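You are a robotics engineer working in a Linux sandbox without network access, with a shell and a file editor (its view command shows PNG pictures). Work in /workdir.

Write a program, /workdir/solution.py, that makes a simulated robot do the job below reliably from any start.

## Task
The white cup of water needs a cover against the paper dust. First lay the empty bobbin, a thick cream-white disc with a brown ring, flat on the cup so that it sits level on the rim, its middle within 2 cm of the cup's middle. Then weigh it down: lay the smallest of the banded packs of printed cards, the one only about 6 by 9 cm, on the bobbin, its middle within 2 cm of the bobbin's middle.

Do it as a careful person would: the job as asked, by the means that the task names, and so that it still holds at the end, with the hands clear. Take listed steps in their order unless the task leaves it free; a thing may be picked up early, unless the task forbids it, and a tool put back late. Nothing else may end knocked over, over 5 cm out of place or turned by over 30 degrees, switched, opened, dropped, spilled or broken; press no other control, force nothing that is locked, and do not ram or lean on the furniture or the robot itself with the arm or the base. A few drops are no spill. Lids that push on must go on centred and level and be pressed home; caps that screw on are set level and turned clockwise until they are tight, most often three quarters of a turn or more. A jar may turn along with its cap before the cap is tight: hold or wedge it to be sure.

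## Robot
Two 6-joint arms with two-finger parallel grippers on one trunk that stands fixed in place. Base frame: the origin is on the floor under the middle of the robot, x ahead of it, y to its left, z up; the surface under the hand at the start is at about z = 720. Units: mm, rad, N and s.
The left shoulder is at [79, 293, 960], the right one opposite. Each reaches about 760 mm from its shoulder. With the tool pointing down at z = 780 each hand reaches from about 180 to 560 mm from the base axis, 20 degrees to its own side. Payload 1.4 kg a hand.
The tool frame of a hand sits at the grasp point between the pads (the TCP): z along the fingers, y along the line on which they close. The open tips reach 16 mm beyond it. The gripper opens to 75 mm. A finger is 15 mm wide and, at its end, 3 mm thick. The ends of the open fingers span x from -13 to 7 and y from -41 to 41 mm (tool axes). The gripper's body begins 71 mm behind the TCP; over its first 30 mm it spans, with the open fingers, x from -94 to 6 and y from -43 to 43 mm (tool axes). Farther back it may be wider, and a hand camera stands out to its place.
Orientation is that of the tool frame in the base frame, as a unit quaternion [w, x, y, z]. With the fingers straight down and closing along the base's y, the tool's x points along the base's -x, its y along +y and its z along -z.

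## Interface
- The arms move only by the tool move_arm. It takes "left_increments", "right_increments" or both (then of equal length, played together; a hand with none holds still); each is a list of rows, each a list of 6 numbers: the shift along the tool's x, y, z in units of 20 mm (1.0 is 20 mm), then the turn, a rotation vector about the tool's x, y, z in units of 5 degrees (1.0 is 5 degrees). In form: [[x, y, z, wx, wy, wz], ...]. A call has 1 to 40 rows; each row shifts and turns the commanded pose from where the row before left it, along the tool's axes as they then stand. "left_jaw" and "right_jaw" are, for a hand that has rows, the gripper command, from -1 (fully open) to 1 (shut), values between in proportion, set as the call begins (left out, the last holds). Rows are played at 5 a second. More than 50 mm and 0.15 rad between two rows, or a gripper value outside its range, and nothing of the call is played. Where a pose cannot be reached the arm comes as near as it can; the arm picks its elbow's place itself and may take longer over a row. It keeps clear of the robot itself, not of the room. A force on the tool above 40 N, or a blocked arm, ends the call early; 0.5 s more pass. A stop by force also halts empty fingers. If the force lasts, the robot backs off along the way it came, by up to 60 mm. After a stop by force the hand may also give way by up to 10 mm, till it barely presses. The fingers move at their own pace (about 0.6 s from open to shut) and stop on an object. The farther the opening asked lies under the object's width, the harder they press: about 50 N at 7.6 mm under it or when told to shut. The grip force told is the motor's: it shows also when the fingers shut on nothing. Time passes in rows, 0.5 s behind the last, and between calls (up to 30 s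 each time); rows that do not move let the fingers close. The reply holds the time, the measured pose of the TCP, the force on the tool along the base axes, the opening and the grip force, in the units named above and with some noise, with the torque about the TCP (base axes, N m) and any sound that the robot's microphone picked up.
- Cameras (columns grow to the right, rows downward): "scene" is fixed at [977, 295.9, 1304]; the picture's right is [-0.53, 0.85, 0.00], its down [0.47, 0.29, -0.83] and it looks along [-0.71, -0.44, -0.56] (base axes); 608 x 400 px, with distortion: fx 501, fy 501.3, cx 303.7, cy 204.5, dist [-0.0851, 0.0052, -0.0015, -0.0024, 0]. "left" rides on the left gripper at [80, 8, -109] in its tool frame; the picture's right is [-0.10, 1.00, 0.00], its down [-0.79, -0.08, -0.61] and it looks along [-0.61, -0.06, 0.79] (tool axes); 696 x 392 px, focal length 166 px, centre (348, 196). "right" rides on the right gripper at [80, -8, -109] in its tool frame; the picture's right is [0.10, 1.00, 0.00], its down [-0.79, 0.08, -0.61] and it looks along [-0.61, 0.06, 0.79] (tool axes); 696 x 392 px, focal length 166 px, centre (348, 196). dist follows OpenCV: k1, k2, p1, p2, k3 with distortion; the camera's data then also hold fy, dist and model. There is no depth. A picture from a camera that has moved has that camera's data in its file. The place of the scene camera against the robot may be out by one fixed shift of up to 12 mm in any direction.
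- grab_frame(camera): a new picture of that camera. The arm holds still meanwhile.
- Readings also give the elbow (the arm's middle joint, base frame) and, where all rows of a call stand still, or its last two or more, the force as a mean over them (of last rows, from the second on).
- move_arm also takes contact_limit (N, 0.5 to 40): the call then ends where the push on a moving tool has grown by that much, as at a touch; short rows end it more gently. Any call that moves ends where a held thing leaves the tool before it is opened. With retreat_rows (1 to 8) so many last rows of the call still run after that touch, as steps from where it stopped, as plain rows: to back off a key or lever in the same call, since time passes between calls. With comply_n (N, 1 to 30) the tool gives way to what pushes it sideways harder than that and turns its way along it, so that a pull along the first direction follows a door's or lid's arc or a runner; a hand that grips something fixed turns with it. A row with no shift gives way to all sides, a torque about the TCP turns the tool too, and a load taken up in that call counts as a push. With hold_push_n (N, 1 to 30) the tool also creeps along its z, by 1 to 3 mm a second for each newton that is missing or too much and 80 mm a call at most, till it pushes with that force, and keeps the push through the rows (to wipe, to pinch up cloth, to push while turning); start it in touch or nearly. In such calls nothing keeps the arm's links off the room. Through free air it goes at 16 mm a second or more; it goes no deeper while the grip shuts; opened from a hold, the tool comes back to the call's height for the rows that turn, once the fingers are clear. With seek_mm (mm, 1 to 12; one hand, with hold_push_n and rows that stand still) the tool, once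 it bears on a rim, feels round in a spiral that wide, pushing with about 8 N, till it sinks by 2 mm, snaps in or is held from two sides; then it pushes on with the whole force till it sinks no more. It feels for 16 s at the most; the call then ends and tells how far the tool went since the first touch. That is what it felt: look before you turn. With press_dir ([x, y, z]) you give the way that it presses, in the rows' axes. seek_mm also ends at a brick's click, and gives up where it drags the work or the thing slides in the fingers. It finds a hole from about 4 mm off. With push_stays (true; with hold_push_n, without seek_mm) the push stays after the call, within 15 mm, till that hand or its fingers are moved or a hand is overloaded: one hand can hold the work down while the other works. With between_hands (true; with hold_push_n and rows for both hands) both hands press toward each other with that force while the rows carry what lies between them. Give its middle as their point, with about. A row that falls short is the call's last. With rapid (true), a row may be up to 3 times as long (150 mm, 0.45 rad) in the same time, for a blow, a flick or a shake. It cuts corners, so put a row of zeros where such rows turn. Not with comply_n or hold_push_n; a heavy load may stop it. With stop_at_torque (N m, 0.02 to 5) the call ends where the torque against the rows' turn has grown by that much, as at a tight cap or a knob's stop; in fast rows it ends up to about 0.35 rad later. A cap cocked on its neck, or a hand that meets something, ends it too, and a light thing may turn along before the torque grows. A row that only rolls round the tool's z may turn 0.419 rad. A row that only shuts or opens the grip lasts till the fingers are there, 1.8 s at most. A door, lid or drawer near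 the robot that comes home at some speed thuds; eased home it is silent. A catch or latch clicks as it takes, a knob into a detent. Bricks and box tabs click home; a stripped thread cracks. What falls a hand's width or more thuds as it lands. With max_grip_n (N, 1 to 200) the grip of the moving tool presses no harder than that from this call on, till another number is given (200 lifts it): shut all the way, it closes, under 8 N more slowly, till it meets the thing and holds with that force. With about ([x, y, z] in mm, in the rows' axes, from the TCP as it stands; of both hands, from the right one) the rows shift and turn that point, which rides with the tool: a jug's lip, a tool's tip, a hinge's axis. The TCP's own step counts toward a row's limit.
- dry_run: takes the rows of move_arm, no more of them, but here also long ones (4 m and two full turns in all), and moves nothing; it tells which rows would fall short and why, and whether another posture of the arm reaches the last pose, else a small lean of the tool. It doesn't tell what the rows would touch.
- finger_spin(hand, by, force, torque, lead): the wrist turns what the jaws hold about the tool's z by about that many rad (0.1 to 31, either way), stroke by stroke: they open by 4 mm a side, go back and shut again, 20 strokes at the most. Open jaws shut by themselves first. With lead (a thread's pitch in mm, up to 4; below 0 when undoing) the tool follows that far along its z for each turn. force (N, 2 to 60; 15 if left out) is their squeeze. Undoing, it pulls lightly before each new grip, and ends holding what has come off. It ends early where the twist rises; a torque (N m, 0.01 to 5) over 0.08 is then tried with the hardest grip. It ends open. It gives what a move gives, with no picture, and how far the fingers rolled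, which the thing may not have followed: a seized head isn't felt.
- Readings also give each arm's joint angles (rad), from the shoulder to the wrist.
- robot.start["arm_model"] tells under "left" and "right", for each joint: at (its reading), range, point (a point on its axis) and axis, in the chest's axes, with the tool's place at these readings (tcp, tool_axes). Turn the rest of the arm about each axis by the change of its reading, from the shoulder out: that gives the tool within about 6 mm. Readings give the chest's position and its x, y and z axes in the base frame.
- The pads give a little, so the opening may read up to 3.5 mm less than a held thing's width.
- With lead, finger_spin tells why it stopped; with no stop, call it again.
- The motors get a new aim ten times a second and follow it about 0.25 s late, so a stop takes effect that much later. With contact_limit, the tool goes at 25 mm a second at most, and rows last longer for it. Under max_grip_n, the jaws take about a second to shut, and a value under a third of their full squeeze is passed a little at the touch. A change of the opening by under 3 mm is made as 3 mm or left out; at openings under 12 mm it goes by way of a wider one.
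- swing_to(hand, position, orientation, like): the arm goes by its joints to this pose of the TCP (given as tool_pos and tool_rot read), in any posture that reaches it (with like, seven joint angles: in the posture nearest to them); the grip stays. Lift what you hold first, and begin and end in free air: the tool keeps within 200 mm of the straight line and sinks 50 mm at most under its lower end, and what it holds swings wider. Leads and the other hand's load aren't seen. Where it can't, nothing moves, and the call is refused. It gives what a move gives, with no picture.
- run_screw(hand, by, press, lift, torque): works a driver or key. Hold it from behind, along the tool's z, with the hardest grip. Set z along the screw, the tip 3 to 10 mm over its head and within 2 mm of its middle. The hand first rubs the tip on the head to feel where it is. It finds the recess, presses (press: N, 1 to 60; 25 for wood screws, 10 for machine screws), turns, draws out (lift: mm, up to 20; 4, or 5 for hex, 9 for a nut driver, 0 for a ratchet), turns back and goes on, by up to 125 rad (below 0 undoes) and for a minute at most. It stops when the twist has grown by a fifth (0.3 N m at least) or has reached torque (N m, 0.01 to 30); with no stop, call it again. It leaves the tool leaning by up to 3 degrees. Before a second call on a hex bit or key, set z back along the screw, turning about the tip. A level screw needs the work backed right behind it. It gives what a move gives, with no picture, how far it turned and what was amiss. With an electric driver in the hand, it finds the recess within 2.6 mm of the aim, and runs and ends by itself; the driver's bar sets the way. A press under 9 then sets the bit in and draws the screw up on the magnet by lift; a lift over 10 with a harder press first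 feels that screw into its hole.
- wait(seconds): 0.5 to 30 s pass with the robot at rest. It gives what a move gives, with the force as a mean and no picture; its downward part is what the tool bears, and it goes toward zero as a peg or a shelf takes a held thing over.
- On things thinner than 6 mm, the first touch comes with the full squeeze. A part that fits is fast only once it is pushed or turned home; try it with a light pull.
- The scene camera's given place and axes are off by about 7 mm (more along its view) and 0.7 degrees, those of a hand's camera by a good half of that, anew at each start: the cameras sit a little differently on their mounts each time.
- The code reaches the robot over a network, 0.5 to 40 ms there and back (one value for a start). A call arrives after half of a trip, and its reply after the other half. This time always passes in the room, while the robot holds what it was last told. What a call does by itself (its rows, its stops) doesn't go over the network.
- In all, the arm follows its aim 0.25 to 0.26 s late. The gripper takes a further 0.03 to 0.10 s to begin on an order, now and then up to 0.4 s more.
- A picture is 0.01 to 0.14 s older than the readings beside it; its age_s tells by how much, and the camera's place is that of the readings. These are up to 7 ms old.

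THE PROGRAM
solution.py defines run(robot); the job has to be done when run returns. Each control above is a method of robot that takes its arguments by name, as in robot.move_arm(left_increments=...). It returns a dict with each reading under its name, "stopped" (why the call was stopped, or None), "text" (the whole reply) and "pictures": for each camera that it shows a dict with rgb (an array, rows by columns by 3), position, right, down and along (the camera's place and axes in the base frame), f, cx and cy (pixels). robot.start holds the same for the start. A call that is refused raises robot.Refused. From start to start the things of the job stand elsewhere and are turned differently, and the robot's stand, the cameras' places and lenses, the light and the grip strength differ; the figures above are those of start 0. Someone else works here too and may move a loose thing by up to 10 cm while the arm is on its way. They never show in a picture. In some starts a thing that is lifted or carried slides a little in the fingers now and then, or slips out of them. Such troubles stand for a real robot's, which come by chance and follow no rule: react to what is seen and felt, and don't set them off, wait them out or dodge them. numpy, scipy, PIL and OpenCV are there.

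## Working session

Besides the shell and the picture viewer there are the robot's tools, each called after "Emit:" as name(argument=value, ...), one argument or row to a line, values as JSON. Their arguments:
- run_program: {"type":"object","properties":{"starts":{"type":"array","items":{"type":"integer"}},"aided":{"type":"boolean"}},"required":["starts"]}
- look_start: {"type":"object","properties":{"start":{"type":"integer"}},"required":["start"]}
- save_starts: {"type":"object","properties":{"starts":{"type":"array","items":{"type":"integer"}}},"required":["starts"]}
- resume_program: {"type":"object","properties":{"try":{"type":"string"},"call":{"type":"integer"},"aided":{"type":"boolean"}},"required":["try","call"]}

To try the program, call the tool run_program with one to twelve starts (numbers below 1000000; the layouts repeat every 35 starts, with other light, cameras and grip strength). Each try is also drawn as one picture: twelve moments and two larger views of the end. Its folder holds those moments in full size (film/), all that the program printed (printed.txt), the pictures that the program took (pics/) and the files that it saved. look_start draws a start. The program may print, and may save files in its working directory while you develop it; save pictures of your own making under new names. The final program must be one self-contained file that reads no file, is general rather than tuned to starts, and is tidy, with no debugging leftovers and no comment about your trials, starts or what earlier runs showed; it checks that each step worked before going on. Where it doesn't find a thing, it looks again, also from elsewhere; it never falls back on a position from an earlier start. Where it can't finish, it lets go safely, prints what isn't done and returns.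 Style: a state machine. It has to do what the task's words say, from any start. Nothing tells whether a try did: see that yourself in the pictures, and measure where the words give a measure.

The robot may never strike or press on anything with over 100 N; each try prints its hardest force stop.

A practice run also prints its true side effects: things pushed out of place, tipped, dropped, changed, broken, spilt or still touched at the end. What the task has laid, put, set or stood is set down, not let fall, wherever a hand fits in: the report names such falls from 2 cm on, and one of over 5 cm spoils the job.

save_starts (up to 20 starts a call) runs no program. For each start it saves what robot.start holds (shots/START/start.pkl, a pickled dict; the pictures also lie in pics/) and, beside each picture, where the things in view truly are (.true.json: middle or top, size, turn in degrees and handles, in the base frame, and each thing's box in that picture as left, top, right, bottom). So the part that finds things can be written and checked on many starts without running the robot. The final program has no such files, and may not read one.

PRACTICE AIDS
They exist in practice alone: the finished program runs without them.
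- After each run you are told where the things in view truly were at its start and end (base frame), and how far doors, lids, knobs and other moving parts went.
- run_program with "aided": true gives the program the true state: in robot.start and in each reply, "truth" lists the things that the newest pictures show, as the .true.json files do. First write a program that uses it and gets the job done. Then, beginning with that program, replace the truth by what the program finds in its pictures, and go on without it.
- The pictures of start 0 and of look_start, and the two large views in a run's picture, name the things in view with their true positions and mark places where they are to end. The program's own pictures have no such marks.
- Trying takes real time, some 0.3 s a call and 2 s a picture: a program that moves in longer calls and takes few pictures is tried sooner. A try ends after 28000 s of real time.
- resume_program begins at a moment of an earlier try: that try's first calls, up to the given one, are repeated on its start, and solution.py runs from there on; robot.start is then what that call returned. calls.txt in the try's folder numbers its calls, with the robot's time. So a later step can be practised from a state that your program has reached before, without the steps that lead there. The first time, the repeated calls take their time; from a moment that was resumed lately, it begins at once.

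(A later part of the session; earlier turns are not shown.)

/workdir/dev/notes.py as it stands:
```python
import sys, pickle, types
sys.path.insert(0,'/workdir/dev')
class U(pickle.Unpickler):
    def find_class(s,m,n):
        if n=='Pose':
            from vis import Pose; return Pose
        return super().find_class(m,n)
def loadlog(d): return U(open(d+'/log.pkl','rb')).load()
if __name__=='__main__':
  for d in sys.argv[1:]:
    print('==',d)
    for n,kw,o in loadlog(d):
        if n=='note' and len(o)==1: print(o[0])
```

Emit:
run_program(
  starts=[25,1,0,6,8,9,12,14,16,18,19,20],
  aided=true,
)

```text
start 25: the program ran to its end; ended at 268 s after 257 calls; force stops 0; side effects: none; picture: runs/012_start25/film.png
truly, at the start (base frame, mm): empty bobbin middle [362.0, -249.0, 733.0], turned -151.0 degrees; wetting cup middle [438.0, -98.0, 758.0], turned 92.0 degrees; small banded card pack middle [396.0, 20.0, 735.0], turned -138.0 degrees; banded card pack middle [410.0, 168.0, 825.0], turned -142.0 degrees; banded card pack middle [409.0, 168.0, 795.0], turned -141.0 degrees; banded card pack middle [408.0, 172.0, 765.0], turned -140.0 degrees; banded card pack middle [407.0, 167.0, 735.0], turned -139.0 degrees
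truly, at the end (base frame, mm): empty bobbin middle [435.0, -101.0, 808.0], turned -158.0 degrees; wetting cup middle [438.0, -100.0, 758.0], turned 92.0 degrees; small banded card pack middle [431.0, -103.0, 836.0], turned -151.0 degrees; small upright carton middle [530.0, 630.0, 820.0], turned -110.0 degrees; banded card pack middle [410.0, 168.0, 825.0], turned -142.0 degrees; banded card pack middle [409.0, 168.0, 795.0], turned -141.0 degrees; banded card pack middle [408.0, 172.0, 765.0], turned -140.0 degrees; banded card pack middle [407.0, 167.0, 735.0], turned -139.0 degrees; low sample box middle [420.0, 750.0, 740.0], turned -63.0 degrees
Setback: the hand is blocked.
Setback: the bobbin lies askew, 17 mm off the cup's middle.
Done.

start 1: the program ran to its end; ended at 149 s after 120 calls; force stops 0; side effects: none; picture: runs/012_start1/film.png
truly, at the start (base frame, mm): empty bobbin middle [412.0, -187.0, 733.0], turned -143.0 degrees; wetting cup middle [607.0, -159.0, 758.0], turned 81.0 degrees; small banded card pack middle [428.0, 20.0, 735.0], turned -138.0 degrees; banded card pack middle [442.0, 168.0, 825.0], turned -142.0 degrees; banded card pack middle [441.0, 168.0, 795.0], turned -141.0 degrees; banded card pack middle [440.0, 172.0, 765.0], turned -140.0 degrees; banded card pack middle [439.0, 167.0, 735.0], turned -139.0 degrees
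truly, at the end (base frame, mm): empty bobbin middle [606.0, -160.0, 808.0], turned -157.0 degrees; wetting cup middle [607.0, -159.0, 758.0], turned 82.0 degrees; small banded card pack middle [607.0, -159.0, 836.0], turned -169.0 degrees; banded card pack middle [442.0, 168.0, 825.0], turned -142.0 degrees; small upright carton middle [580.0, 630.0, 820.0], turned -110.0 degrees; banded card pack middle [441.0, 168.0, 795.0], turned -141.0 degrees; banded card pack middle [440.0, 172.0, 765.0], turned -140.0 degrees; banded card pack middle [439.0, 167.0, 735.0], turned -139.0 degrees; low sample box middle [470.0, 750.0, 740.0], turned -63.0 degrees
Setback: the bobbin is no longer where it was.
Done.

start 0: the program ran to its end; ended at 136 s after 120 calls; force stops 0; side effects: none; picture: runs/012_start0/film.png
truly, at the start (base frame, mm): empty bobbin middle [433.0, -117.0, 733.0], turned 75.0 degrees; wetting cup middle [641.0, -90.0, 758.0], turned 116.0 degrees; small banded card pack middle [508.0, 122.0, 735.0], turned -138.0 degrees; banded card pack middle [501.0, 294.0, 825.0], turned -142.0 degrees; banded card pack middle [500.0, 294.0, 795.0], turned -141.0 degrees; banded card pack middle [499.0, 298.0, 765.0], turned -140.0 degrees; banded card pack middle [498.0, 293.0, 735.0], turned -139.0 degrees
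truly, at the end (base frame, mm): empty bobbin middle [640.0, -90.0, 808.0], turned 73.0 degrees; wetting cup middle [641.0, -90.0, 758.0], turned 116.0 degrees; small banded card pack middle [639.0, -91.0, 836.0], turned -162.0 degrees; banded card pack middle [501.0, 294.0, 825.0], turned -142.0 degrees; banded card pack middle [500.0, 294.0, 795.0], turned -141.0 degrees; banded card pack middle [499.0, 298.0, 765.0], turned -140.0 degrees; banded card pack middle [498.0, 293.0, 735.0], turned -139.0 degrees; small upright carton middle [580.0, 630.0, 820.0], turned -110.0 degrees; low sample box middle [470.0, 750.0, 740.0], turned -63.0 degrees
Setback: the bobbin is no longer where it was.
Done.

start 6: the program ran to its end; ended at 126 s after 112 calls; force stops 0; side effects: none; picture: runs/012_start6/film.png
truly, at the start (base frame, mm): empty bobbin middle [392.0, -147.0, 733.0], turned 43.0 degrees; wetting cup middle [572.0, -185.0, 758.0], turned -41.0 degrees; small banded card pack middle [530.0, 55.0, 735.0], turned -138.0 degrees; banded card pack middle [416.0, 218.0, 825.0], turned -142.0 degrees; banded card pack middle [415.0, 218.0, 795.0], turned -141.0 degrees; banded card pack middle [414.0, 222.0, 765.0], turned -140.0 degrees; banded card pack middle [413.0, 217.0, 735.0], turned -139.0 degrees
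truly, at the end (base frame, mm): empty bobbin middle [568.0, -187.0, 808.0], turned 30.0 degrees; wetting cup middle [572.0, -185.0, 758.0], turned -41.0 degrees; small banded card pack middle [567.0, -186.0, 836.0], turned -166.0 degrees; banded card pack middle [416.0, 218.0, 825.0], turned -142.0 degrees; banded card pack middle [415.0, 218.0, 795.0], turned -141.0 degrees; banded card pack middle [414.0, 222.0, 765.0], turned -140.0 degrees; banded card pack middle [413.0, 217.0, 735.0], turned -139.0 degrees; small upright carton middle [630.0, 680.0, 820.0], turned -110.0 degrees
Done.

start 8: the program ran to its end; ended at 172 s after 141 calls; force stops 0; side effects: none; picture: runs/012_start8/film.png
truly, at the start (base frame, mm): empty bobbin middle [436.0, -76.0, 733.0], turned -37.0 degrees; wetting cup middle [652.0, -215.0, 758.0], turned -132.0 degrees; small banded card pack middle [586.0, 59.0, 735.0], turned -138.0 degrees; banded card pack middle [546.0, 218.0, 825.0], turned -142.0 degrees; banded card pack middle [545.0, 218.0, 795.0], turned -141.0 degrees; banded card pack middle [544.0, 222.0, 765.0], turned -140.0 degrees; banded card pack middle [543.0, 217.0, 735.0], turned -139.0 degrees
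truly, at the end (base frame, mm): empty bobbin middle [637.0, -217.0, 808.0], turned -68.0 degrees; wetting cup middle [652.0, -215.0, 758.0], turned -132.0 degrees; small banded card pack middle [643.0, -216.0, 836.0], turned -174.0 degrees; banded card pack middle [546.0, 218.0, 825.0], turned -142.0 degrees; banded card pack middle [545.0, 218.0, 795.0], turned -141.0 degrees; small upright carton middle [580.0, 680.0, 820.0], turned -110.0 degrees; banded card pack middle [544.0, 222.0, 765.0], turned -140.0 degrees; banded card pack middle [543.0, 217.0, 735.0], turned -139.0 degrees
Setback: the bobbin is no longer where it was.
Setback: stopped in row 3 (right hand): the held thing left the tool; the commanded pose is now the measured one.
Done.

start 9: the program ran to its end; ended at 137 s after 117 calls; force stops 0; side effects: none; picture: runs/012_start9/film.png
truly, at the start (base frame, mm): empty bobbin middle [433.0, -231.0, 733.0], turned 36.0 degrees; wetting cup middle [626.0, -167.0, 758.0], turned -14.0 degrees; small banded card pack middle [564.0, -17.0, 735.0], turned -138.0 degrees; banded card pack middle [551.0, 157.0, 825.0], turned -142.0 degrees; banded card pack middle [550.0, 157.0, 795.0], turned -141.0 degrees; banded card pack middle [549.0, 161.0, 765.0], turned -140.0 degrees; banded card pack middle [548.0, 156.0, 735.0], turned -139.0 degrees
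truly, at the end (base frame, mm): empty bobbin middle [623.0, -168.0, 808.0], turned 39.0 degrees; wetting cup middle [626.0, -167.0, 758.0], turned -14.0 degrees; small banded card pack middle [619.0, -169.0, 836.0], turned -167.0 degrees; banded card pack middle [551.0, 157.0, 825.0], turned -142.0 degrees; banded card pack middle [550.0, 157.0, 795.0], turned -141.0 degrees; banded card pack middle [549.0, 161.0, 765.0], turned -140.0 degrees
Setback: the bobbin is no longer where it was.
Done.

start 12: the program ran to its end; ended at 142 s after 118 calls; force stops 0; side effects: none; picture: runs/012_start12/film.png
truly, at the start (base frame, mm): empty bobbin middle [357.0, -261.0, 733.0], turned 50.0 degrees; wetting cup middle [633.0, -274.0, 758.0], turned 78.0 degrees; small banded card pack middle [501.0, -22.0, 735.0], turned -138.0 degrees; banded card pack middle [501.0, 142.0, 825.0], turned -142.0 degrees; banded card pack middle [500.0, 142.0, 795.0], turned -141.0 degrees; banded card pack middle [499.0, 146.0, 765.0], turned -140.0 degrees; banded card pack middle [498.0, 141.0, 735.0], turned -139.0 degrees
truly, at the end (base frame, mm): empty bobbin middle [627.0, -274.0, 808.0], turned 72.0 degrees; wetting cup middle [633.0, -274.0, 758.0], turned 78.0 degrees; small banded card pack middle [629.0, -273.0, 836.0], turned -176.0 degrees; banded card pack middle [501.0, 142.0, 825.0], turned -142.0 degrees; small upright carton middle [580.0, 680.0, 820.0], turned -110.0 degrees; banded card pack middle [500.0, 142.0, 795.0], turned -141.0 degrees; banded card pack middle [499.0, 146.0, 765.0], turned -140.0 degrees; banded card pack middle [498.0, 141.0, 735.0], turned -139.0 degrees
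Setback: the bobbin is no longer where it was.
Done.

start 14: the program ran to its end; ended at 116 s after 104 calls; force stops 0; side effects: none; picture: runs/012_start14/film.png
truly, at the start (base frame, mm): empty bobbin middle [346.0, -117.0, 733.0], turned -37.0 degrees; wetting cup middle [581.0, -116.0, 758.0], turned -80.0 degrees; small banded card pack middle [415.0, 78.0, 735.0], turned -138.0 degrees; banded card pack middle [451.0, 235.0, 825.0], turned -142.0 degrees; banded card pack middle [450.0, 235.0, 795.0], turned -141.0 degrees; banded card pack middle [449.0, 239.0, 765.0], turned -140.0 degrees; banded card pack middle [448.0, 234.0, 735.0], turned -139.0 degrees
truly, at the end (base frame, mm): empty bobbin middle [580.0, -117.0, 808.0], turned -64.0 degrees; wetting cup middle [581.0, -116.0, 758.0], turned -80.0 degrees; small banded card pack middle [583.0, -115.0, 836.0], turned -164.0 degrees; banded card pack middle [451.0, 235.0, 825.0], turned -142.0 degrees; banded card pack middle [450.0, 235.0, 795.0], turned -141.0 degrees; small upright carton middle [530.0, 630.0, 820.0], turned -110.0 degrees; banded card pack middle [449.0, 239.0, 765.0], turned -140.0 degrees; banded card pack middle [448.0, 234.0, 735.0], turned -139.0 degrees; low sample box middle [420.0, 750.0, 740.0], turned -63.0 degrees
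Done.

start 16: the program ran to its end; ended at 166 s after 142 calls; force stops 0; side effects: none; picture: runs/012_start16/film.png
truly, at the start (base frame, mm): empty bobbin middle [361.0, -286.0, 733.0], turned -75.0 degrees; wetting cup middle [590.0, -328.0, 758.0], turned -101.0 degrees; small banded card pack middle [546.0, -75.0, 735.0], turned -138.0 degrees; banded card pack middle [501.0, 90.0, 825.0], turned -142.0 degrees; banded card pack middle [500.0, 90.0, 795.0], turned -141.0 degrees; banded card pack middle [499.0, 94.0, 765.0], turned -140.0 degrees; banded card pack middle [498.0, 89.0, 735.0], turned -139.0 degrees
truly, at the end (base frame, mm): empty bobbin middle [585.0, -329.0, 808.0], turned -111.0 degrees; wetting cup middle [590.0, -328.0, 758.0], turned -101.0 degrees; small banded card pack middle [584.0, -330.0, 836.0], turned 178.0 degrees; small upright carton middle [580.0, 680.0, 820.0], turned -110.0 degrees; banded card pack middle [501.0, 90.0, 825.0], turned -142.0 degrees
Setback: the pack is no longer where it was.
Setback: stopped in row 3 (right hand): the held thing left the tool; the commanded pose is now the measured one.
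Done.

start 18: the program ran to its end; ended at 145 s after 123 calls; force stops 0; side effects: none; picture: runs/012_start18/film.png
truly, at the start (base frame, mm): empty bobbin middle [454.0, -152.0, 733.0], turned -180.0 degrees; wetting cup middle [614.0, -272.0, 758.0], turned -145.0 degrees; small banded card pack middle [599.0, -18.0, 735.0], turned -138.0 degrees; banded card pack middle [551.0, 147.0, 825.0], turned -142.0 degrees; banded card pack middle [550.0, 147.0, 795.0], turned -141.0 degrees; banded card pack middle [549.0, 151.0, 765.0], turned -140.0 degrees; banded card pack middle [548.0, 146.0, 735.0], turned -139.0 degrees
truly, at the end (base frame, mm): empty bobbin middle [608.0, -274.0, 808.0], turned 171.0 degrees; wetting cup middle [614.0, -272.0, 758.0], turned -145.0 degrees; small banded card pack middle [607.0, -275.0, 836.0], turned -175.0 degrees; small upright carton middle [630.0, 680.0, 820.0], turned -110.0 degrees; banded card pack middle [551.0, 147.0, 825.0], turned -142.0 degrees; banded card pack middle [550.0, 147.0, 795.0], turned -141.0 degrees
Setback: the bobbin is no longer where it was.
Done.

start 19: the program ran to its end; ended at 186 s after 165 calls; force stops 0; side effects: none; picture: runs/012_start19/film.png
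truly, at the start (base frame, mm): empty bobbin middle [388.0, -128.0, 733.0], turned -56.0 degrees; wetting cup middle [615.0, -103.0, 758.0], turned -1.0 degrees; small banded card pack middle [457.0, 115.0, 735.0], turned -138.0 degrees; banded card pack middle [451.0, 281.0, 825.0], turned -142.0 degrees; banded card pack middle [450.0, 281.0, 795.0], turned -141.0 degrees; banded card pack middle [449.0, 285.0, 765.0], turned -140.0 degrees; banded card pack middle [448.0, 280.0, 735.0], turned -139.0 degrees
truly, at the end (base frame, mm): empty bobbin middle [607.0, -106.0, 808.0], turned -58.0 degrees; wetting cup middle [615.0, -103.0, 758.0], turned -1.0 degrees; small banded card pack middle [608.0, -106.0, 836.0], turned -163.0 degrees; banded card pack middle [451.0, 281.0, 825.0], turned -142.0 degrees; banded card pack middle [450.0, 281.0, 795.0], turned -141.0 degrees; banded card pack middle [449.0, 285.0, 765.0], turned -140.0 degrees; small upright carton middle [530.0, 630.0, 820.0], turned -110.0 degrees; banded card pack middle [448.0, 280.0, 735.0], turned -139.0 degrees; low sample box middle [420.0, 750.0, 740.0], turned -63.0 degrees
Setback: the bobbin is no longer where it was.
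Setback: the pack lies askew, 17 mm off the bobbin's middle.
Done.

start 20: the program ran to its end; ended at 138 s after 108 calls; force stops 0; side effects: none; picture: runs/012_start20/film.png
truly, at the start (base frame, mm): empty bobbin middle [459.0, -129.0, 733.0], turned 70.0 degrees; wetting cup middle [610.0, -95.0, 758.0], turned 61.0 degrees; small banded card pack middle [547.0, 130.0, 735.0], turned -138.0 degrees; banded card pack middle [551.0, 292.0, 825.0], turned -142.0 degrees; banded card pack middle [550.0, 292.0, 795.0], turned -141.0 degrees; banded card pack middle [549.0, 296.0, 765.0], turned -140.0 degrees; banded card pack middle [548.0, 291.0, 735.0], turned -139.0 degrees
truly, at the end (base frame, mm): empty bobbin middle [604.0, -98.0, 808.0], turned 66.0 degrees; wetting cup middle [610.0, -95.0, 758.0], turned 61.0 degrees; small banded card pack middle [605.0, -98.0, 836.0], turned -160.0 degrees; banded card pack middle [551.0, 292.0, 825.0], turned -142.0 degrees; banded card pack middle [550.0, 292.0, 795.0], turned -141.0 degrees; banded card pack middle [549.0, 296.0, 765.0], turned -140.0 degrees; banded card pack middle [548.0, 291.0, 735.0], turned -139.0 degrees; small upright carton middle [630.0, 680.0, 820.0], turned -110.0 degrees
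Done.
```

```bash
cd /workdir; python3 dev/notes.py runs/012_start25 | cut -c1-230 | sed -n 60,215p
```

```text
# survey call 53
  -- picture 13 scene call 54 E[ 435 -100  808] t0 W[438 -98 758] t0 S[396  20 735] t0
     search cup z758 q0.37 [435.1 -82.1 758.7]
     search bobbin z733 q0.29 [353.4 -93.2 741.6]
     search bobbin z808 q0.71 [439.5 -84.2 814. ]
     search pack z735 q0.82 [385.4  35.2 729.6]
     search stack z780 q0.68 [399.6 183.3 775.9]
# plan call 54
   grip pack right h42 t42.0 o14 cost 10.2 spot None twist [ 1.8  1.9 -1.1] mount q0.93
# approach call 54
  -- picture 14 right call 57 E[ 435 -100  808] t0 W[438 -98 758] t0 S[396  20 735] t0
     fit pack q0.89 [392.1  24.4 739.9] d [  1.1 -10.1   4.9] lean [-0.6 -0.1] doubt 35.0
     fit stack q0.62 [405.  168.9 785.6] d [-0.6 -0.9  0.8] lean [ 0.2 -0. ] doubt 30.0
   grip pack right h42 t43.5 o14 cost 10.2 spot None twist [ 2.1  2.2 -1.4] mount q0.93
# reach_in call 57
  -- picture 15 right call 59 E[ 435 -100  808] t0 W[438 -98 758] t0 S[445   3 735] t0
     fit pack q0.34 [409.8  11.8 748. ] d [ 17.4 -11.2   8.2] lean [ 0.8 -2.8] doubt 12.0
   follow 3 miss [2.  1.5 2.3] lag [-2.8 -1.2 -0.4] slack 211
  -- picture 16 right call 63 E[ 439 -108  808] t0 W[438 -98 758] t0 S[451   1 735] t0
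     fit pack q0.36 [423.6  10.8 747.7] d [10.3 -2.  -2.4] lean [-0.6  0.3] doubt 6.0
!! noted the hand is blocked
# recover call 68
# survey call 72
  -- picture 17 scene call 73 E[ 441 -117  808] t0 W[ 438 -100  758] t0 S[459   1 735] t0
     search cup z758 q0.37 [436.8 -85.6 760.4]
     search bobbin z733 q0.24 [ 354.8 -116.2  736.6]
     search bobbin z808 q0.82 [ 425.2 -104.2  797.3]
     search pack z735 q0.84 [448.6  16.2 729.2]
     search stack z780 q0.69 [399.3 183.4 775.6]
# plan call 73
   grip pack right h44 t22.0 o4 cost 9.2 spot None twist [ 3.1  0.1 -2.5] mount q0.93
# approach call 73
  -- picture 18 right call 76 E[ 441 -117  808] t0 W[ 438 -100  758] t0 S[459   1 735] t0
     fit pack q0.83 [464.3   5.3 739.1] d [ 10.4 -10.4   4.1] lean [0.1 3. ] doubt 35.0
     fit stack q0.69 [405.3 171.3 782.7] d [-1.7  0.1  0.4] lean [-1.2 -2.6] doubt 30.0
   grip pack right h44 t33.0 o4 cost 9.2 spot None twist [ 1.2  2.2 -1.6] mount q0.93
# reach_in call 76
  -- picture 19 right call 78 E[ 441 -117  808] t0 W[ 438 -100  758] t0 S[459   1 735] t0
     fit pack q0.81 [458.1   3.5 739.7] d [ 1.4 -2.   2.4] lean [0. 0.] doubt 12.0
   follow 3 miss [-0.1  0.4  0.4] lag [-2.1 -2.2  1.2] slack 141
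  -- picture 20 right call 82 E[ 441 -117  808] t0 W[ 438 -100  758] t0 S[459   1 735] t0
     fit pack q0.78 [458.    3.8 740.2] d [-0.   0.2  0.5] lean [0.2 0.2] doubt 6.0
   follow 5 miss [0.7 1.2 0.4] lag [ 1.2 -1.4  2.8] slack 143
  -- picture 21 right call 88 E[ 441 -117  808] t0 W[ 438 -100  758] t0 S[459   1 735] t0
     fit pack q0.72 [456.2   6.  740.9] d [-1.7  2.1  0.7] lean [-0.2 -0.3] doubt 6.0
   follow 1 miss [0.3 0.2 1.4] lag [ 0.9 -1.6  1.4] slack 141
# grasp call 89
# lift call 90
   follow 3 miss [ 0.4  0.  -1.1] lag [ -7.2  -8.3 -15.8] slack 135
  -- picture 22 right call 94 E[ 441 -117  808] t0 W[ 438 -100  758] t0 S[459   1 760] t1
     fit pack q0.71 [456.3   6.2 767.3] d [0.3 0.1 0.2] lean [ 0.5 -0.5] held
     in hand [-1.4 -0.2  6.9] pitch 32.9 open 59.5 50.0
# carry call 94
# aim call 96
  -- picture 23 right call 97 E[ 441 -117  808] t0 W[ 438 -100  758] t0 S[388 -39 879] t2
     fit pack q0.67 [385.8 -35.3 884.5] d [-0.   0.2 -0.1] lean [ 1.1 -1.5] held
     in hand [-1.4 -0.   7.1] pitch 33.1 open 59.5 50.0
     fit bobbin q0.75 [ 439.2 -114.   812.3] d [-0.7 -1.4  2. ] lean [-0.4 -0.4] doubt 35.0
  -- picture 24 right call 99 E[ 441 -117  808] t0 W[ 438 -100  758] t0 S[ 438 -114  881] t0
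     fit pack q0.71 [ 437.8 -112.3  885.2] d [-0.1  0.1  0. ] lean [ 0.3 -0.1] held
     in hand [-1.4  0.1  7. ] pitch 33.1 open 59.5 50.0
     fit bobbin q0.83 [ 440.1 -116.1  813.7] d [ 0.4 -1.6  0.5] lean [-1.4  2. ] doubt 15.0
  -- picture 25 right call 105 E[ 441 -117  808] t0 W[ 438 -100  758] t0 S[ 438 -119  861] t3
     fit pack q0.69 [ 437.9 -117.2  865.7] d [ 0.  -0.1  0.1] lean [-0.3  0.7] held
     in hand [-1.4 -0.   6.9] pitch 32.9 open 59.5 50.3
     fit bobbin q0.74 [ 438.1 -117.8  813.7] d [0.7 0.2 0.1] lean [-0.3  0.8] doubt 6.0
  -- picture 26 right call 109 E[ 441 -117  808] t0 W[ 438 -100  758] t0 S[ 439 -119  850] t4
     fit pack q0.67 [ 437.9 -118.   854.3] d [-0.  0.  0.] lean [-0.2  0.4] held
     in hand [-1.4 -0.   6.9] pitch 32.9 open 59.5 50.7
     fit bobbin q0.66 [ 437.3 -117.6  813.6] d [ 0.1  0.4 -0. ] lean [0. 0.] doubt 4.0
# lay call 109
   lower (gap,lag,fz) 9.9/-1.3/1 7.2/-1.5/1 4.5/-1.7/2 2.3/-1.4/2 0.9/-0.3/2 0.7/2.0/3 0.8/4.6/4 1.0/0.8/2
   lower miss [-2.4 -0.5 -1. ] slack 221
# inspect call 120
  -- picture 27 right call 121 E[ 441 -119  808] t0 W[ 438 -100  758] t0 S[ 442 -119  836] t0
     fit pack q0.67 [ 438.3 -119.7  837. ] d [-1.5 -2.6 -6. ] lean [ 2.3 -2.9] doubt 12.0
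     fit bobbin q0.74 [ 436.8 -120.1  811.3] d [-0.5 -2.5 -2.4] lean [-0. -0.] doubt 12.0
     fit cup q0.62 [ 429.7 -105.2  761.6] d [-10.2   7.4   1.8] lean [0.3 0.1] doubt 12.0
!! noted the bobbin lies askew, 17 mm off the cup's middle
# recover call 121
# survey call 123
  -- picture 28 scene call 124 E[ 441 -119  808] t0 W[ 438 -100  758] t0 S[ 442 -119  836] t0
     search cup z758 q0.36 [433.8 -84.1 756.8]
     search bobbin z733 q0.22 [385.2 -88.7 736.8]
     search bobbin z808 q0.28 [ 442.4 -102.5  815.5]
     search pack z735 q0.41 [ 315.  -132.8  735.7]
     search pack z836 q0.70 [ 429.1 -106.   828.1]
     search stack z780 q0.69 [400.  183.2 776.1]
# plan call 124
  -- picture 29 scene call 125 E[ 441 -119  808] t0 W[ 438 -100  758] t0 S[ 442 -119  836] t0
   grip pack right h29 t34.5 o4 cost 11.8 spot [ 438.5 -284.5  735. ] twist [ 1.8  5.4 -1.9] mount q0.93
# approach call 125
  -- picture 30 right call 127 E[ 441 -119  808] t0 W[ 438 -100  758] t0 S[ 442 -119  836] t0
     fit pack q0.60 [ 440.8 -118.3  828.1] d [  2.2 -13.8  -7.9] lean [-0.3 -0.6] doubt 35.0
     fit stack q0.67 [396.  160.4 772.2] d [-12.1  -6.5  -0.3] lean [ 2.2 -2.9] doubt 30.0
   grip pack right h30 t34.5 o4 cost 11.8 spot [ 442.3 -298.9  727.5] twist [ 2.2  5.  -2.2] mount q0.93
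# reach_in call 127
  -- picture 31 right call 129 E[ 441 -119  808] t0 W[ 438 -100  758] t0 S[ 442 -119  836] t0
     fit pack q0.68 [ 438.9 -120.5  838.9] d [-3.3 -1.6 10.4] lean [ 2.6 -2. ] doubt 12.0
   follow 2 miss [1.3 0.7 0.7] lag [-1.8 -2.4 -1.7] slack 199
  -- picture 32 right call 132 E[ 441 -119  808] t0 W[ 438 -100  758] t0 S[ 442 -119  836] t0
     fit pack q0.74 [ 440.3 -115.6  840.2] d [-0.9  1.8  0.1] lean [ 0.1 -0.1] doubt 6.0
   follow 5 miss [0.2 0.4 0.6] lag [ 2.2 -1.2  2.6] slack 207
  -- picture 33 right call 138 E[ 441 -119  808] t0 W[ 438 -100  758] t0 S[ 442 -119  836] t0
     fit pack q0.60 [ 440.1 -115.6  840.6] d [-0.2 -0.   0.5] lean [-0.1 -0. ] doubt 6.0
# grasp call 138
# lift call 139
   follow 3 miss [2.8 0.9 0.4] lag [ -7.8  -4.5 -13.8] slack 193
  -- picture 34 right call 143 E[ 441 -120  808] t0 W[ 438 -100  758] t0 S[ 438 -120  858] t0
     fit pack q0.67 [ 437.4 -116.6  864. ] d [ 0.2 -0.  -0.9] lean [ 0.5 -0.5] held
     in hand [ 0.  -0.1  7.9] pitch 34.2 open 59.5 50.2
# carry call 143
# lay call 146
   lower (gap,lag,fz) 42.2/-2.4/1 35.0/-1.0/1 29.8/-1.2/2 27.8/-0.7/1 25.5/-0.5/1 23.7/0.2/1 23.8/2.8/4 23.7/5.2/7 24.0/1.5/3
   lower miss [ -2.8   0.2 -24. ] slack 267
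# survey call 158
  -- picture 35 scene call 159 E[ 441 -120  808] t0 W[ 438 -100  758] t0 S[ 446 -298  735] t0
     search cup z758 q0.43 [426.  -86.3 751.1]
     search bobbin z733 q0.26 [ 457.6 -276.3  730.9]
     search bobbin z808 q0.83 [ 427.1 -106.9  798.5]
     search pack z735 q0.74 [ 433.1 -284.5  725. ]
     search pack z836 q0.39 [ 252.4 -190.1  813.4]
     search stack z780 q0.69 [400.2 183.2 776.3]
# plan call 159
   grip bobbin right h27 t34.5 o0 cost 11.6 spot None twist [ 1.2  2.  -1.6] mount q0.93
# approach call 159
  -- picture 36 right call 162 E[ 441 -120  808] t0 W[ 438 -100  758] t0 S[ 446 -298  735] t0
     fit bobbin q0.86 [ 439.5 -116.7  810.9] d [  1.8 -11.5   2.9] lean [-0. -0.] doubt 35.0
   grip bobbin right h26 t34.5 o0 cost 11.6 spot None twist [ 1.3  2.  -1.6] mount q0.93
# reach_in call 162
  -- picture 37 right call 164 E[ 441 -120  808] t0 W[ 438 -100  758] t0 S[ 446 -298  735] t0
     fit bobbin q0.76 [ 440.7 -118.7  811.1] d [ 1.1 -1.9  0.2] lean [0.4 0. ] doubt 12.0
   follow 3 miss [0.3 0.4 1.2] lag [1.  1.3 2.2] slack 232
  -- picture 38 right call 168 E[ 441 -120  808] t0 W[ 438 -100  758] t0 S[ 446 -298  735] t0
     fit bobbin q0.65 [ 440.6 -118.4  811.8] d [-0.1 -0.2  0.7] lean [ 0.2 -0.1] doubt 6.0
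   follow 3 miss [-1.1  0.6  0.6] lag [ 2.5 -0.   2.6] slack 236
  -- picture 39 right call 172 E[ 441 -120  808] t0 W[ 438 -100  758] t0 S[ 446 -298  735] t0
     fit bobbin q0.60 [ 440.5 -118.1  812.4] d [-0.2  0.2  0.5] lean [-0.1  0.1] doubt 6.0
   follow 4 miss [1.4 0.4 2.3] lag [ 1.8 -0.4  0.1] slack 227
  -- picture 40 right call 177 E[ 441 -120  808] t0 W[ 438 -100  758] t0 S[ 446 -298  735] t0
     fit bobbin q0.50 [ 439.3 -117.1  812.8] d [-1.1  1.   0.4] lean [-0.1 -0.4] doubt 6.0
   follow 3 miss [0.1 0.6 1. ] lag [-0.2 -2.8  0.3] slack 208
  -- picture 41 right call 181 E[ 441 -120  808] t0 W[ 438 -100  758] t0 S[ 446 -298  735] t0
     fit bobbin q0.55 [ 439.4 -116.8  812.9] d [0.  0.4 0.1] lean [-0.1 -0.2] doubt 6.0
# grasp call 181
# lift call 182
   follow 2 miss [-0.5 -0.2 -1. ] lag [-3.3 -4.2 -9.6] slack 197
  -- picture 42 right call 185 E[ 443 -120  834] t1 W[ 438 -100  758] t0 S[ 446 -298  735] t0
     fit bobbin q0.57 [ 441.  -117.3  839.4] d [ 0.1 -0.4  0.4] lean [ 0.2 -0.1] held
     in hand [ 3.6 -0.4  6.1] pitch 34.4 open 69.5 10.6
# carry call 185
# aim call 187
  -- picture 43 right call 188 E[ 468 -206  854] t1 W[ 438 -100  758] t0 S[ 446 -298  735] t0
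     fit bobbin q0.50 [ 468.4 -206.7  858.3] d [ 0.8  0.1 -0.5] lean [ 0.5 -0.9] held
     in hand [ 3.2 -0.5  7. ] pitch 34.7 open 69.5 11.0
     fit cup q0.82 [ 437.2 -103.1  764.4] d [-2.4 13.8  4. ] lean [0.5 0.3] doubt 35.0
```

```bash
cd /workdir; python3 dev/notes.py runs/012_start8 | cut -c1-200 | awk '/^# aim/{f=1} f' | grep -v search | head -32; echo; echo ======; python3 dev/notes.py runs/012_start19 | cut -c1-220 | awk '/^# aim/{f++} f>=1' | grep -v search | head -90
```

```text
# aim call 43
  -- picture 12 right call 44 E[ 629 -117  862] t9 W[ 652 -215  758] t0 S[586  59 735] t0
     fit bobbin q0.72 [ 632.7 -113.5  865.6] d [ 3.4  1.2 -6.4] lean [-2.8  8.5] held
     in hand [ 7.5  0.  13.5] pitch 28.0 open 68.2 10.0
     fit cup q0.82 [ 652.6 -211.5  764.5] d [-0.1 -1.1  2. ] lean [-0.1 -0.7] doubt 35.0
  -- picture 13 right call 46 E[ 647 -217  861] t5 W[ 652 -215  758] t0 S[586  59 735] t0
     fit bobbin q0.64 [ 651.1 -214.7  862.5] d [ 0.2  0.1 -3.1] lean [-0.9  5.2] held
     in hand [ 8.9  0.1 16.3] pitch 25.0 open 68.2 8.9
     fit cup q0.78 [ 650.3 -215.   764.7] d [-3.8 -3.3 -0.2] lean [ 0.5 -0.4] doubt 15.0
  -- picture 14 right call 48 E[ 623 -222  835] t1 W[ 652 -215  758] t0 S[586  59 735] t0
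     fit bobbin q0.76 [ 628.4 -218.9  838.1] d [ 0.6  0.1 -0.4] lean [ 0.4 -0.7] held
     in hand [ 8.6  0.  16.9] pitch 25.0 open 68.2 8.5
     fit cup q0.72 [ 650.  -213.   764.6] d [-1.2  1.1 -0.1] lean [0.  0.2] doubt 6.0
  -- picture 15 right call 53 E[ 631 -221  824] t0 W[ 652 -215  758] t0 S[586  59 735] t0
     fit bobbin q0.75 [ 636.  -216.   825.3] d [ 0.1  0.  -0.1] lean [-0.  -0.1] held
     in hand [ 8.5  0.1 17. ] pitch 25.0 open 68.2 9.4
     fit cup q0.70 [ 650.3 -211.5  764.6] d [0.6 1.5 0.2] lean [-0.  0.] doubt 4.0
# lay call 53
   lower (gap,lag,fz) 11.7/5.8/-0 6.1/2.7/-1 5.9/5.0/-0 3.4/5.0/1 1.5/5.6/0 -6.2/0.4/1
   lower miss [9.5 1.  6.2] slack 3
# inspect call 62
  -- picture 16 right call 63 E[ 635 -217  808] t0 W[ 652 -215  758] t0 S[586  59 735] t0
     fit bobbin q0.77 [ 640.7 -212.1  808.9] d [-0.2  0.5 -0.1] lean [-0.1  1. ] doubt 12.0
     fit cup q0.56 [ 648.7 -211.5  764.3] d [-1.6  0.1 -0.3] lean [-0.  0.] doubt 12.0
# survey call 64
  -- picture 17 scene call 65 E[ 635 -217  808] t0 W[ 652 -215  758] t0 S[586  59 735] t0
# plan call 65
   grip pack right h42 t42.0 o4 cost 2.7 spot None twist [-1.9  0.4  1.3] mount q0.95
# approach call 65
  -- picture 18 right call 68 E[ 635 -217  808] t0 W[ 652 -215  758] t0 S[586  59 735] t0
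     fit pack q0.86 [589.   67.3 740.3] d [ 6.7 -3.8  5.3] lean [-0.5  0.7] doubt 35.0
     fit stack q0.61 [538.5 221.7 785.8] d [-9.6 -4.5  1.1] lean [ 0.4 -0.8] doubt 30.0

======
# aim call 42
  -- picture 12 right call 43 E[579 -19 866] t1 W[ 615 -103  758] t0 S[457 115 735] t0
     fit bobbin q0.67 [581.9 -12.4 868.7] d [ 2.3  1.7 -0.6] lean [-0.9  1.5] held
     in hand [4.8 0.2 9.6] pitch 32.6 open 68.2 10.1
     fit cup q0.81 [616.2 -95.8 763.9] d [-1.2  2.5  3.4] lean [-0.4 -0.2] doubt 35.0
  -- picture 13 right call 46 E[611 -98 865] t3 W[ 615 -103  758] t0 S[457 115 735] t0
     fit bobbin q0.67 [615.7 -95.6 867.5] d [ 0.1 -0.1 -2.2] lean [-1.2  2.8] held
     in hand [ 5.9  0.2 11.6] pitch 29.4 open 68.2 10.1
     fit cup q0.83 [ 614.8 -103.7  763.6] d [-1.8 -7.1 -0.9] lean [ 0.6 -0.1] doubt 15.0
  -- picture 14 right call 50 E[ 610 -104  836] t1 W[ 615 -103  758] t0 S[457 115 735] t0
     fit bobbin q0.60 [ 611.8 -102.4  838.7] d [-2.3 -1.1  1.1] lean [-0.1 -0.6] held
     in hand [ 7.6 -0.1  9.3] pitch 29.6 open 68.2 9.8
     fit cup q0.73 [ 614.3 -102.5  763.2] d [-0.8 -0.  -0.4] lean [-0.2 -0.2] doubt 6.0
  -- picture 15 right call 54 E[ 611 -104  821] t1 W[ 615 -103  758] t0 S[457 115 735] t0
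     fit bobbin q0.59 [ 613.8 -102.5  824.5] d [-0.2 -0.1 -0.1] lean [ 0.3 -0.7] held
     in hand [ 7.8 -0.1  9.3] pitch 30.4 open 68.2 10.1
     fit cup q0.75 [ 614.  -103.   763.2] d [-0.5 -0.2  0. ] lean [0.  0.4] doubt 4.0
# lay call 54
   lower (gap,lag,fz) 6.7/4.7/1 3.4/3.9/2 0.4/3.4/1 0.8/6.3/1 -1.9/6.1/1
   lower miss [-0.1  0.6  1.9] slack 17
# inspect call 62
  -- picture 16 right call 63 E[ 611 -105  808] t0 W[ 615 -103  758] t0 S[457 115 735] t0
     fit bobbin q0.73 [615.2 -99.7 810.1] d [ 1.9  3.9 -2.5] lean [-0.4  0. ] doubt 12.0
     fit cup q0.67 [ 611.6 -100.8  762.4] d [-1.9  2.2 -0.8] lean [-0.  0.] doubt 12.0
# survey call 64
  -- picture 17 scene call 65 E[ 611 -105  808] t0 W[ 615 -103  758] t0 S[457 115 735] t0
# plan call 65
   grip pack right h42 t40.5 o14 cost 5.4 spot None twist [-1.6  0.6  1.2] mount q0.97
# approach call 65
  -- picture 18 right call 68 E[ 611 -105  808] t0 W[ 615 -103  758] t0 S[457 115 735] t0
     fit pack q0.87 [457.6 122.6 738.6] d [-9.   8.6  3.6] lean [-0.6  0.4] doubt 35.0
     fit stack q0.67 [440.5 285.3 783.2] d [-9.6 -1.2  0.2] lean [ 0.5 -1.7] doubt 30.0
   grip pack right h45 t42.0 o14 cost 5.9 spot None twist [-1.6  1.3  1.1] mount q0.97
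# reach_in call 68
  -- picture 19 right call 70 E[ 611 -105  808] t0 W[ 615 -103  758] t0 S[457 115 735] t0
     fit pack q0.85 [455.7 123.2 739.1] d [-0.8  2.1  1.1] lean [ 0.1 -0.1] doubt 12.0
   follow 3 miss [ 1.1  2.1 -1.3] lag [-0.6 -2.   4.8] slack 108
  -- picture 20 right call 74 E[ 611 -105  808] t0 W[ 615 -103  758] t0 S[457 115 735] t0
     fit pack q0.79 [456.2 123.2 739.6] d [ 0.4 -0.   0.5] lean [ 0. -0.] doubt 6.0
   follow 5 miss [0.3 0.1 0.8] lag [-1.2 -2.5  1.9] slack 100
  -- picture 21 right call 80 E[ 611 -105  808] t0 W[ 615 -103  758] t0 S[457 115 735] t0
     fit pack q0.74 [456.8 122.6 740. ] d [ 0.5 -0.7  0.4] lean [ 0.2 -0.1] doubt 6.0
# grasp call 80
# lift call 81
   follow 4 miss [ 0.2 -0.7 -0.4] lag [ -8.   -8.8 -19.5] slack 97
  -- picture 22 right call 86 E[ 611 -105  808] t0 W[ 615 -103  758] t0 S[455 116 759] t1
     fit pack q0.65 [455.5 124.4 765.7] d [-0.8 -0.8 -0.2] lean [ 0.3 -0.4] held
     in hand [-5.7 -0.  11.6] pitch 42.4 open 59.7 41.7
# carry call 86
# aim call 88
  -- picture 23 right call 89 E[ 611 -105  808] t0 W[ 615 -103  758] t0 S[565 -15 883] t2
     fit pack q0.70 [567.1 -11.3 887. ] d [ 0.1 -0.2 -2.5] lean [ 1.4 -2. ] held
     in hand [-4.  -0.2 13.5] pitch 44.3 open 59.7 42.1
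     fit bobbin q0.68 [ 619.6 -100.   811.3] d [ 8.2 -1.9  0.3] lean [-0.2 -0.6] doubt 35.0
  -- picture 24 right call 91 E[ 611 -105  808] t0 W[ 615 -103  758] t0 S[ 615 -103  881] t2
     fit pack q0.74 [ 618.1 -100.6  884.8] d [-0.2  0.  -0. ] lean [ 0.6 -1.2] held
     in hand [-3.8 -0.1 13.5] pitch 44.5 open 59.7 41.5
     fit bobbin q0.74 [ 615.3 -102.9  810.8] d [-5.2 -2.7 -1.4] lean [0.7 0.6] doubt 15.0
  -- picture 25 right call 94 E[ 611 -105  808] t0 W[ 615 -103  758] t0 S[ 614 -109  859] t1
     fit pack q0.74 [ 615.7 -103.9  863.2] d [-0.1  0.1 -0.2] lean [ 0.1 -0.9] held
     in hand [-3.6 -0.  13.5] pitch 44.7 open 59.7 41.7
     fit bobbin q0.70 [ 612.4 -100.5  812.3] d [-2.1  1.5  1.5] lean [ 0.2 -0.4] doubt 6.0
  -- picture 26 right call 100 E[ 611 -105  808] t0 W[ 615 -103  758] t0 S[ 611 -104  848] t0
     fit pack q0.73 [612.8 -99.3 845.5] d [ 0.   0.1 -7. ] lean [ 2.9 -8.6] held
     in hand [ 1.3  0.  18.5] pitch 54.3 open 59.7 41.3
     fit bobbin q0.59 [ 613.3 -100.   811.5] d [ 0.6  0.3 -0.9] lean [ 0.1 -0.2] doubt 4.0
# lay call 100
   lower (gap,lag,fz) 2.2/-2.7/1 2.3/-0.1/1 0.4/0.5/2 -1.7/0.9/1
   lower miss [-2.6 -1.6  1.7] slack 91
# inspect call 107
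  -- picture 27 right call 108 E[ 609 -105  808] t0 W[ 615 -103  758] t0 S[ 611 -104  836] t0
     fit pack q0.46 [629.7 -97.9 821. ] d [ 15.4   1.  -20.4] lean [  5.1 -11.4] doubt 12.0
     fit bobbin q0.58 [612.3 -99.1 813.5] d [-1.2  0.9  2. ] lean [ 0. -0.] doubt 12.0
!! noted the pack lies askew, 17 mm off the bobbin's middle
# recover call 108
# survey call 110
  -- picture 28 scene call 111 E[ 609 -105  808] t0 W[ 615 -103  758] t0 S[ 611 -104  836] t0
# plan call 111
   grip pack right h18 t34.5 o4 cost 12.2 spot None twist [-1.9  0.1  1.5] mount q0.97
# approach call 111
  -- picture 29 right call 113 E[ 609 -105  808] t0 W[ 615 -103  758] t0 S[ 611 -104  836] t0
     fit pack q0.73 [ 614.3 -100.   838.1] d [-7.3  4.4  2.1] lean [-0.4  0.6] doubt 35.0
     fit stack q0.40 [435.5 284.7 781. ] d [-15.7   1.6  -0.6] lean [-0.6 -0.7] doubt 30.0
   grip pack right h20 t34.5 o4 cost 12.2 spot None twist [-1.8  0.8  1.4] mount q0.97
# reach_in call 113
  -- picture 30 right call 115 E[ 609 -105  808] t0 W[ 615 -103  758] t0 S[ 611 -104  836] t0
     fit pack q0.74 [ 612.9 -100.4  838.2] d [0.2 0.6 0.6] lean [-0.1  0. ] doubt 12.0
   follow 3 miss [0.9 0.7 1.5] lag [-2.7 -0.9  1.6] slack 39
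  -- picture 31 right call 119 E[ 609 -105  808] t0 W[ 615 -103  758] t0 S[ 611 -104  836] t0
     fit pack q0.65 [ 613.4 -100.7  838.6] d [ 0.5 -0.2  0.4] lean [-0.3  0.1] doubt 6.0
```

```bash
cd /workdir/dev; cat > t15.py <<'E'
"""quality and shift of the fits at each station"""
import glob,sys,numpy as np,collections
from notes import loadlog
np.set_printoptions(precision=1,suppress=True,linewidth=200)
S=collections.defaultdict(list)
for d in sorted(sum([glob.glob('../runs/'+a+'_*') for a in sys.argv[1:]],[])):
    L=loadlog(d); state=None; prev=None; pq=None
    for n,kw,o in L:
        if n=='note' and o[0].startswith('# '): state=o[0].split()[1]; k=0
        if n=='fit' and o['name'] in('pack','bobbin','cup') and state in('approach','reach_in','aim') and not o.get('held'):
            t=o['truth'].get({'pack':'small','bobbin':'empty','cup':'wetti'}[o['name']]); c=np.array(t['centre']) if t else None
            moved=0 if prev is None or c is None or state=='approach' or (state=='aim' and k==0) else np.linalg.norm(c-prev)
            S[state,o['name'],k].append((o['q'],np.linalg.norm(o['pose'][0]-o['guess'][0]),moved,o['q']/pq if pq else 1,d[8:],o['grab']))
            prev=c; pq=o['q']; k+=1
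for key in sorted(S):
    a=[r for r in S[key] if r[2]<5]; b=[r for r in S[key] if r[2]>=5]
    q=np.array([r[0] for r in a]); dd=np.array([r[1] for r in a]); ra=np.array([r[3] for r in a])
    print(key,len(a),'q',np.sort(q)[:4]*100,'med %.2f'%np.median(q),'ratio',np.sort(ra)[:3]*100,'d',np.sort(dd)[-4:])
    for r in b: print('      moved %.0f q%.2f d%.0f'%(r[2],r[0],r[1]),r[4],r[5])
E
python3 t15.py 010 011 012
```

```text
('aim', 'bobbin', 0) 38 q [56.1 58.6 65.9 66.5] med 0.70 ratio [71.  85.5 85.8] d [13.1 13.3 17.  18.5]
('aim', 'bobbin', 1) 37 q [20.1 54.6 55.4 56.4] med 0.76 ratio [28.8 79.1 80.3] d [ 8.3 17.5 19.5 35.2]
('aim', 'bobbin', 2) 35 q [47.2 51.  52.2 56.8] med 0.72 ratio [73.6 74.6 80. ] d [ 5.2  7.1  9.1 11.8]
('aim', 'bobbin', 3) 27 q [11.3 44.4 53.3 57.1] med 0.68 ratio [12.3 83.6 86.1] d [1.9 2.  2.4 6.5]
('aim', 'cup', 0) 35 q [65.7 68.9 72.8 76.4] med 0.82 ratio [115.9 120.5 121.3] d [14.5 15.4 19.9 23.4]
('aim', 'cup', 1) 35 q [13.3 61.5 63.7 63.9] med 0.80 ratio [16.  74.5 78.6] d [ 8.7  9.   9.3 13.8]
('aim', 'cup', 2) 34 q [58.  61.2 61.4 62.8] med 0.71 ratio [72.8 76.5 77.9] d [1.9 2.5 2.5 2.6]
('aim', 'cup', 3) 25 q [52.7 60.4 62.1 63.1] med 0.69 ratio [80.8 84.  88. ] d [1.6 2.5 2.7 3.4]
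('approach', 'bobbin', 0) 45 q [76.9 79.6 80.4 81.3] med 0.87 ratio [100. 100. 100.] d [28.3 28.3 28.7 29.4]
('approach', 'pack', 0) 49 q [59.7 65.1 73.2 76.3] med 0.88 ratio [82.9 90.6 97.5] d [22.9 24.  32.8 37.9]
('reach_in', 'bobbin', 0) 41 q [53.5 72.8 74.2 74.7] med 0.80 ratio [69.6 83.2 83.3] d [5.5 6.2 6.2 7.6]
      moved 31 q0.80 d18 010_start10 2
      moved 6 q0.82 d1 011_start17 2
      moved 25 q0.76 d17 012_start0 2
      moved 24 q0.83 d12 012_start1 2
('reach_in', 'bobbin', 1) 34 q [45.1 55.9 56.5 56.8] med 0.72 ratio [74.8 75.5 75.5] d [2.  2.2 2.2 2.5]
      moved 32 q0.19 d4 010_start10 3
      moved 63 q0.15 d9 010_start3 3
      moved 97 q0.08 d4 010_start7 3
      moved 59 q0.09 d11 011_start17 3
      moved 64 q0.07 d11 011_start25 3
      moved 36 q0.10 d13 012_start0 3
      moved 48 q0.04 d13 012_start1 3
      moved 79 q0.06 d7 012_start12 3
      moved 89 q0.08 d13 012_start18 3
      moved 83 q0.08 d11 012_start19 3
      moved 74 q0.05 d13 012_start8 3
('reach_in', 'bobbin', 2) 34 q [52.6 52.6 54.2 54.6] med 0.64 ratio [80.9 81.1 83.4] d [ 2.1  2.4 11.1 11.4]
('reach_in', 'bobbin', 3) 34 q [41.7 47.2 50.4 52.4] med 0.62 ratio [76.5 83.9 89.2] d [ 1.9 10.9 11.2 11.5]
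('reach_in', 'bobbin', 4) 34 q [47.8 49.9 52.2 53.5] med 0.62 ratio [89.7 89.9 91.4] d [ 1.9  2.   3.9 10. ]
('reach_in', 'pack', 0) 47 q [67.6 73.9 75.4 77.1] med 0.84 ratio [90.5 90.6 91. ] d [ 3.8  4.2  4.3 11.1]
      moved 41 q0.50 d27 011_start31 15
      moved 52 q0.34 d22 012_start25 15
('reach_in', 'pack', 1) 46 q [64.9 67.1 69.8 72.3] med 0.77 ratio [85.7 87.2 87.2] d [1.6 1.6 1.7 2.1]
      moved 13 q0.29 d16 011_start31 16
      moved 100 q0.05 d2 012_start16 16
      moved 6 q0.36 d11 012_start25 16
('reach_in', 'pack', 2) 45 q [59.6 61.9 64.2 66.5] med 0.74 ratio [80.8 85.4 87.8] d [1.8 2.  2.8 3.6]
```

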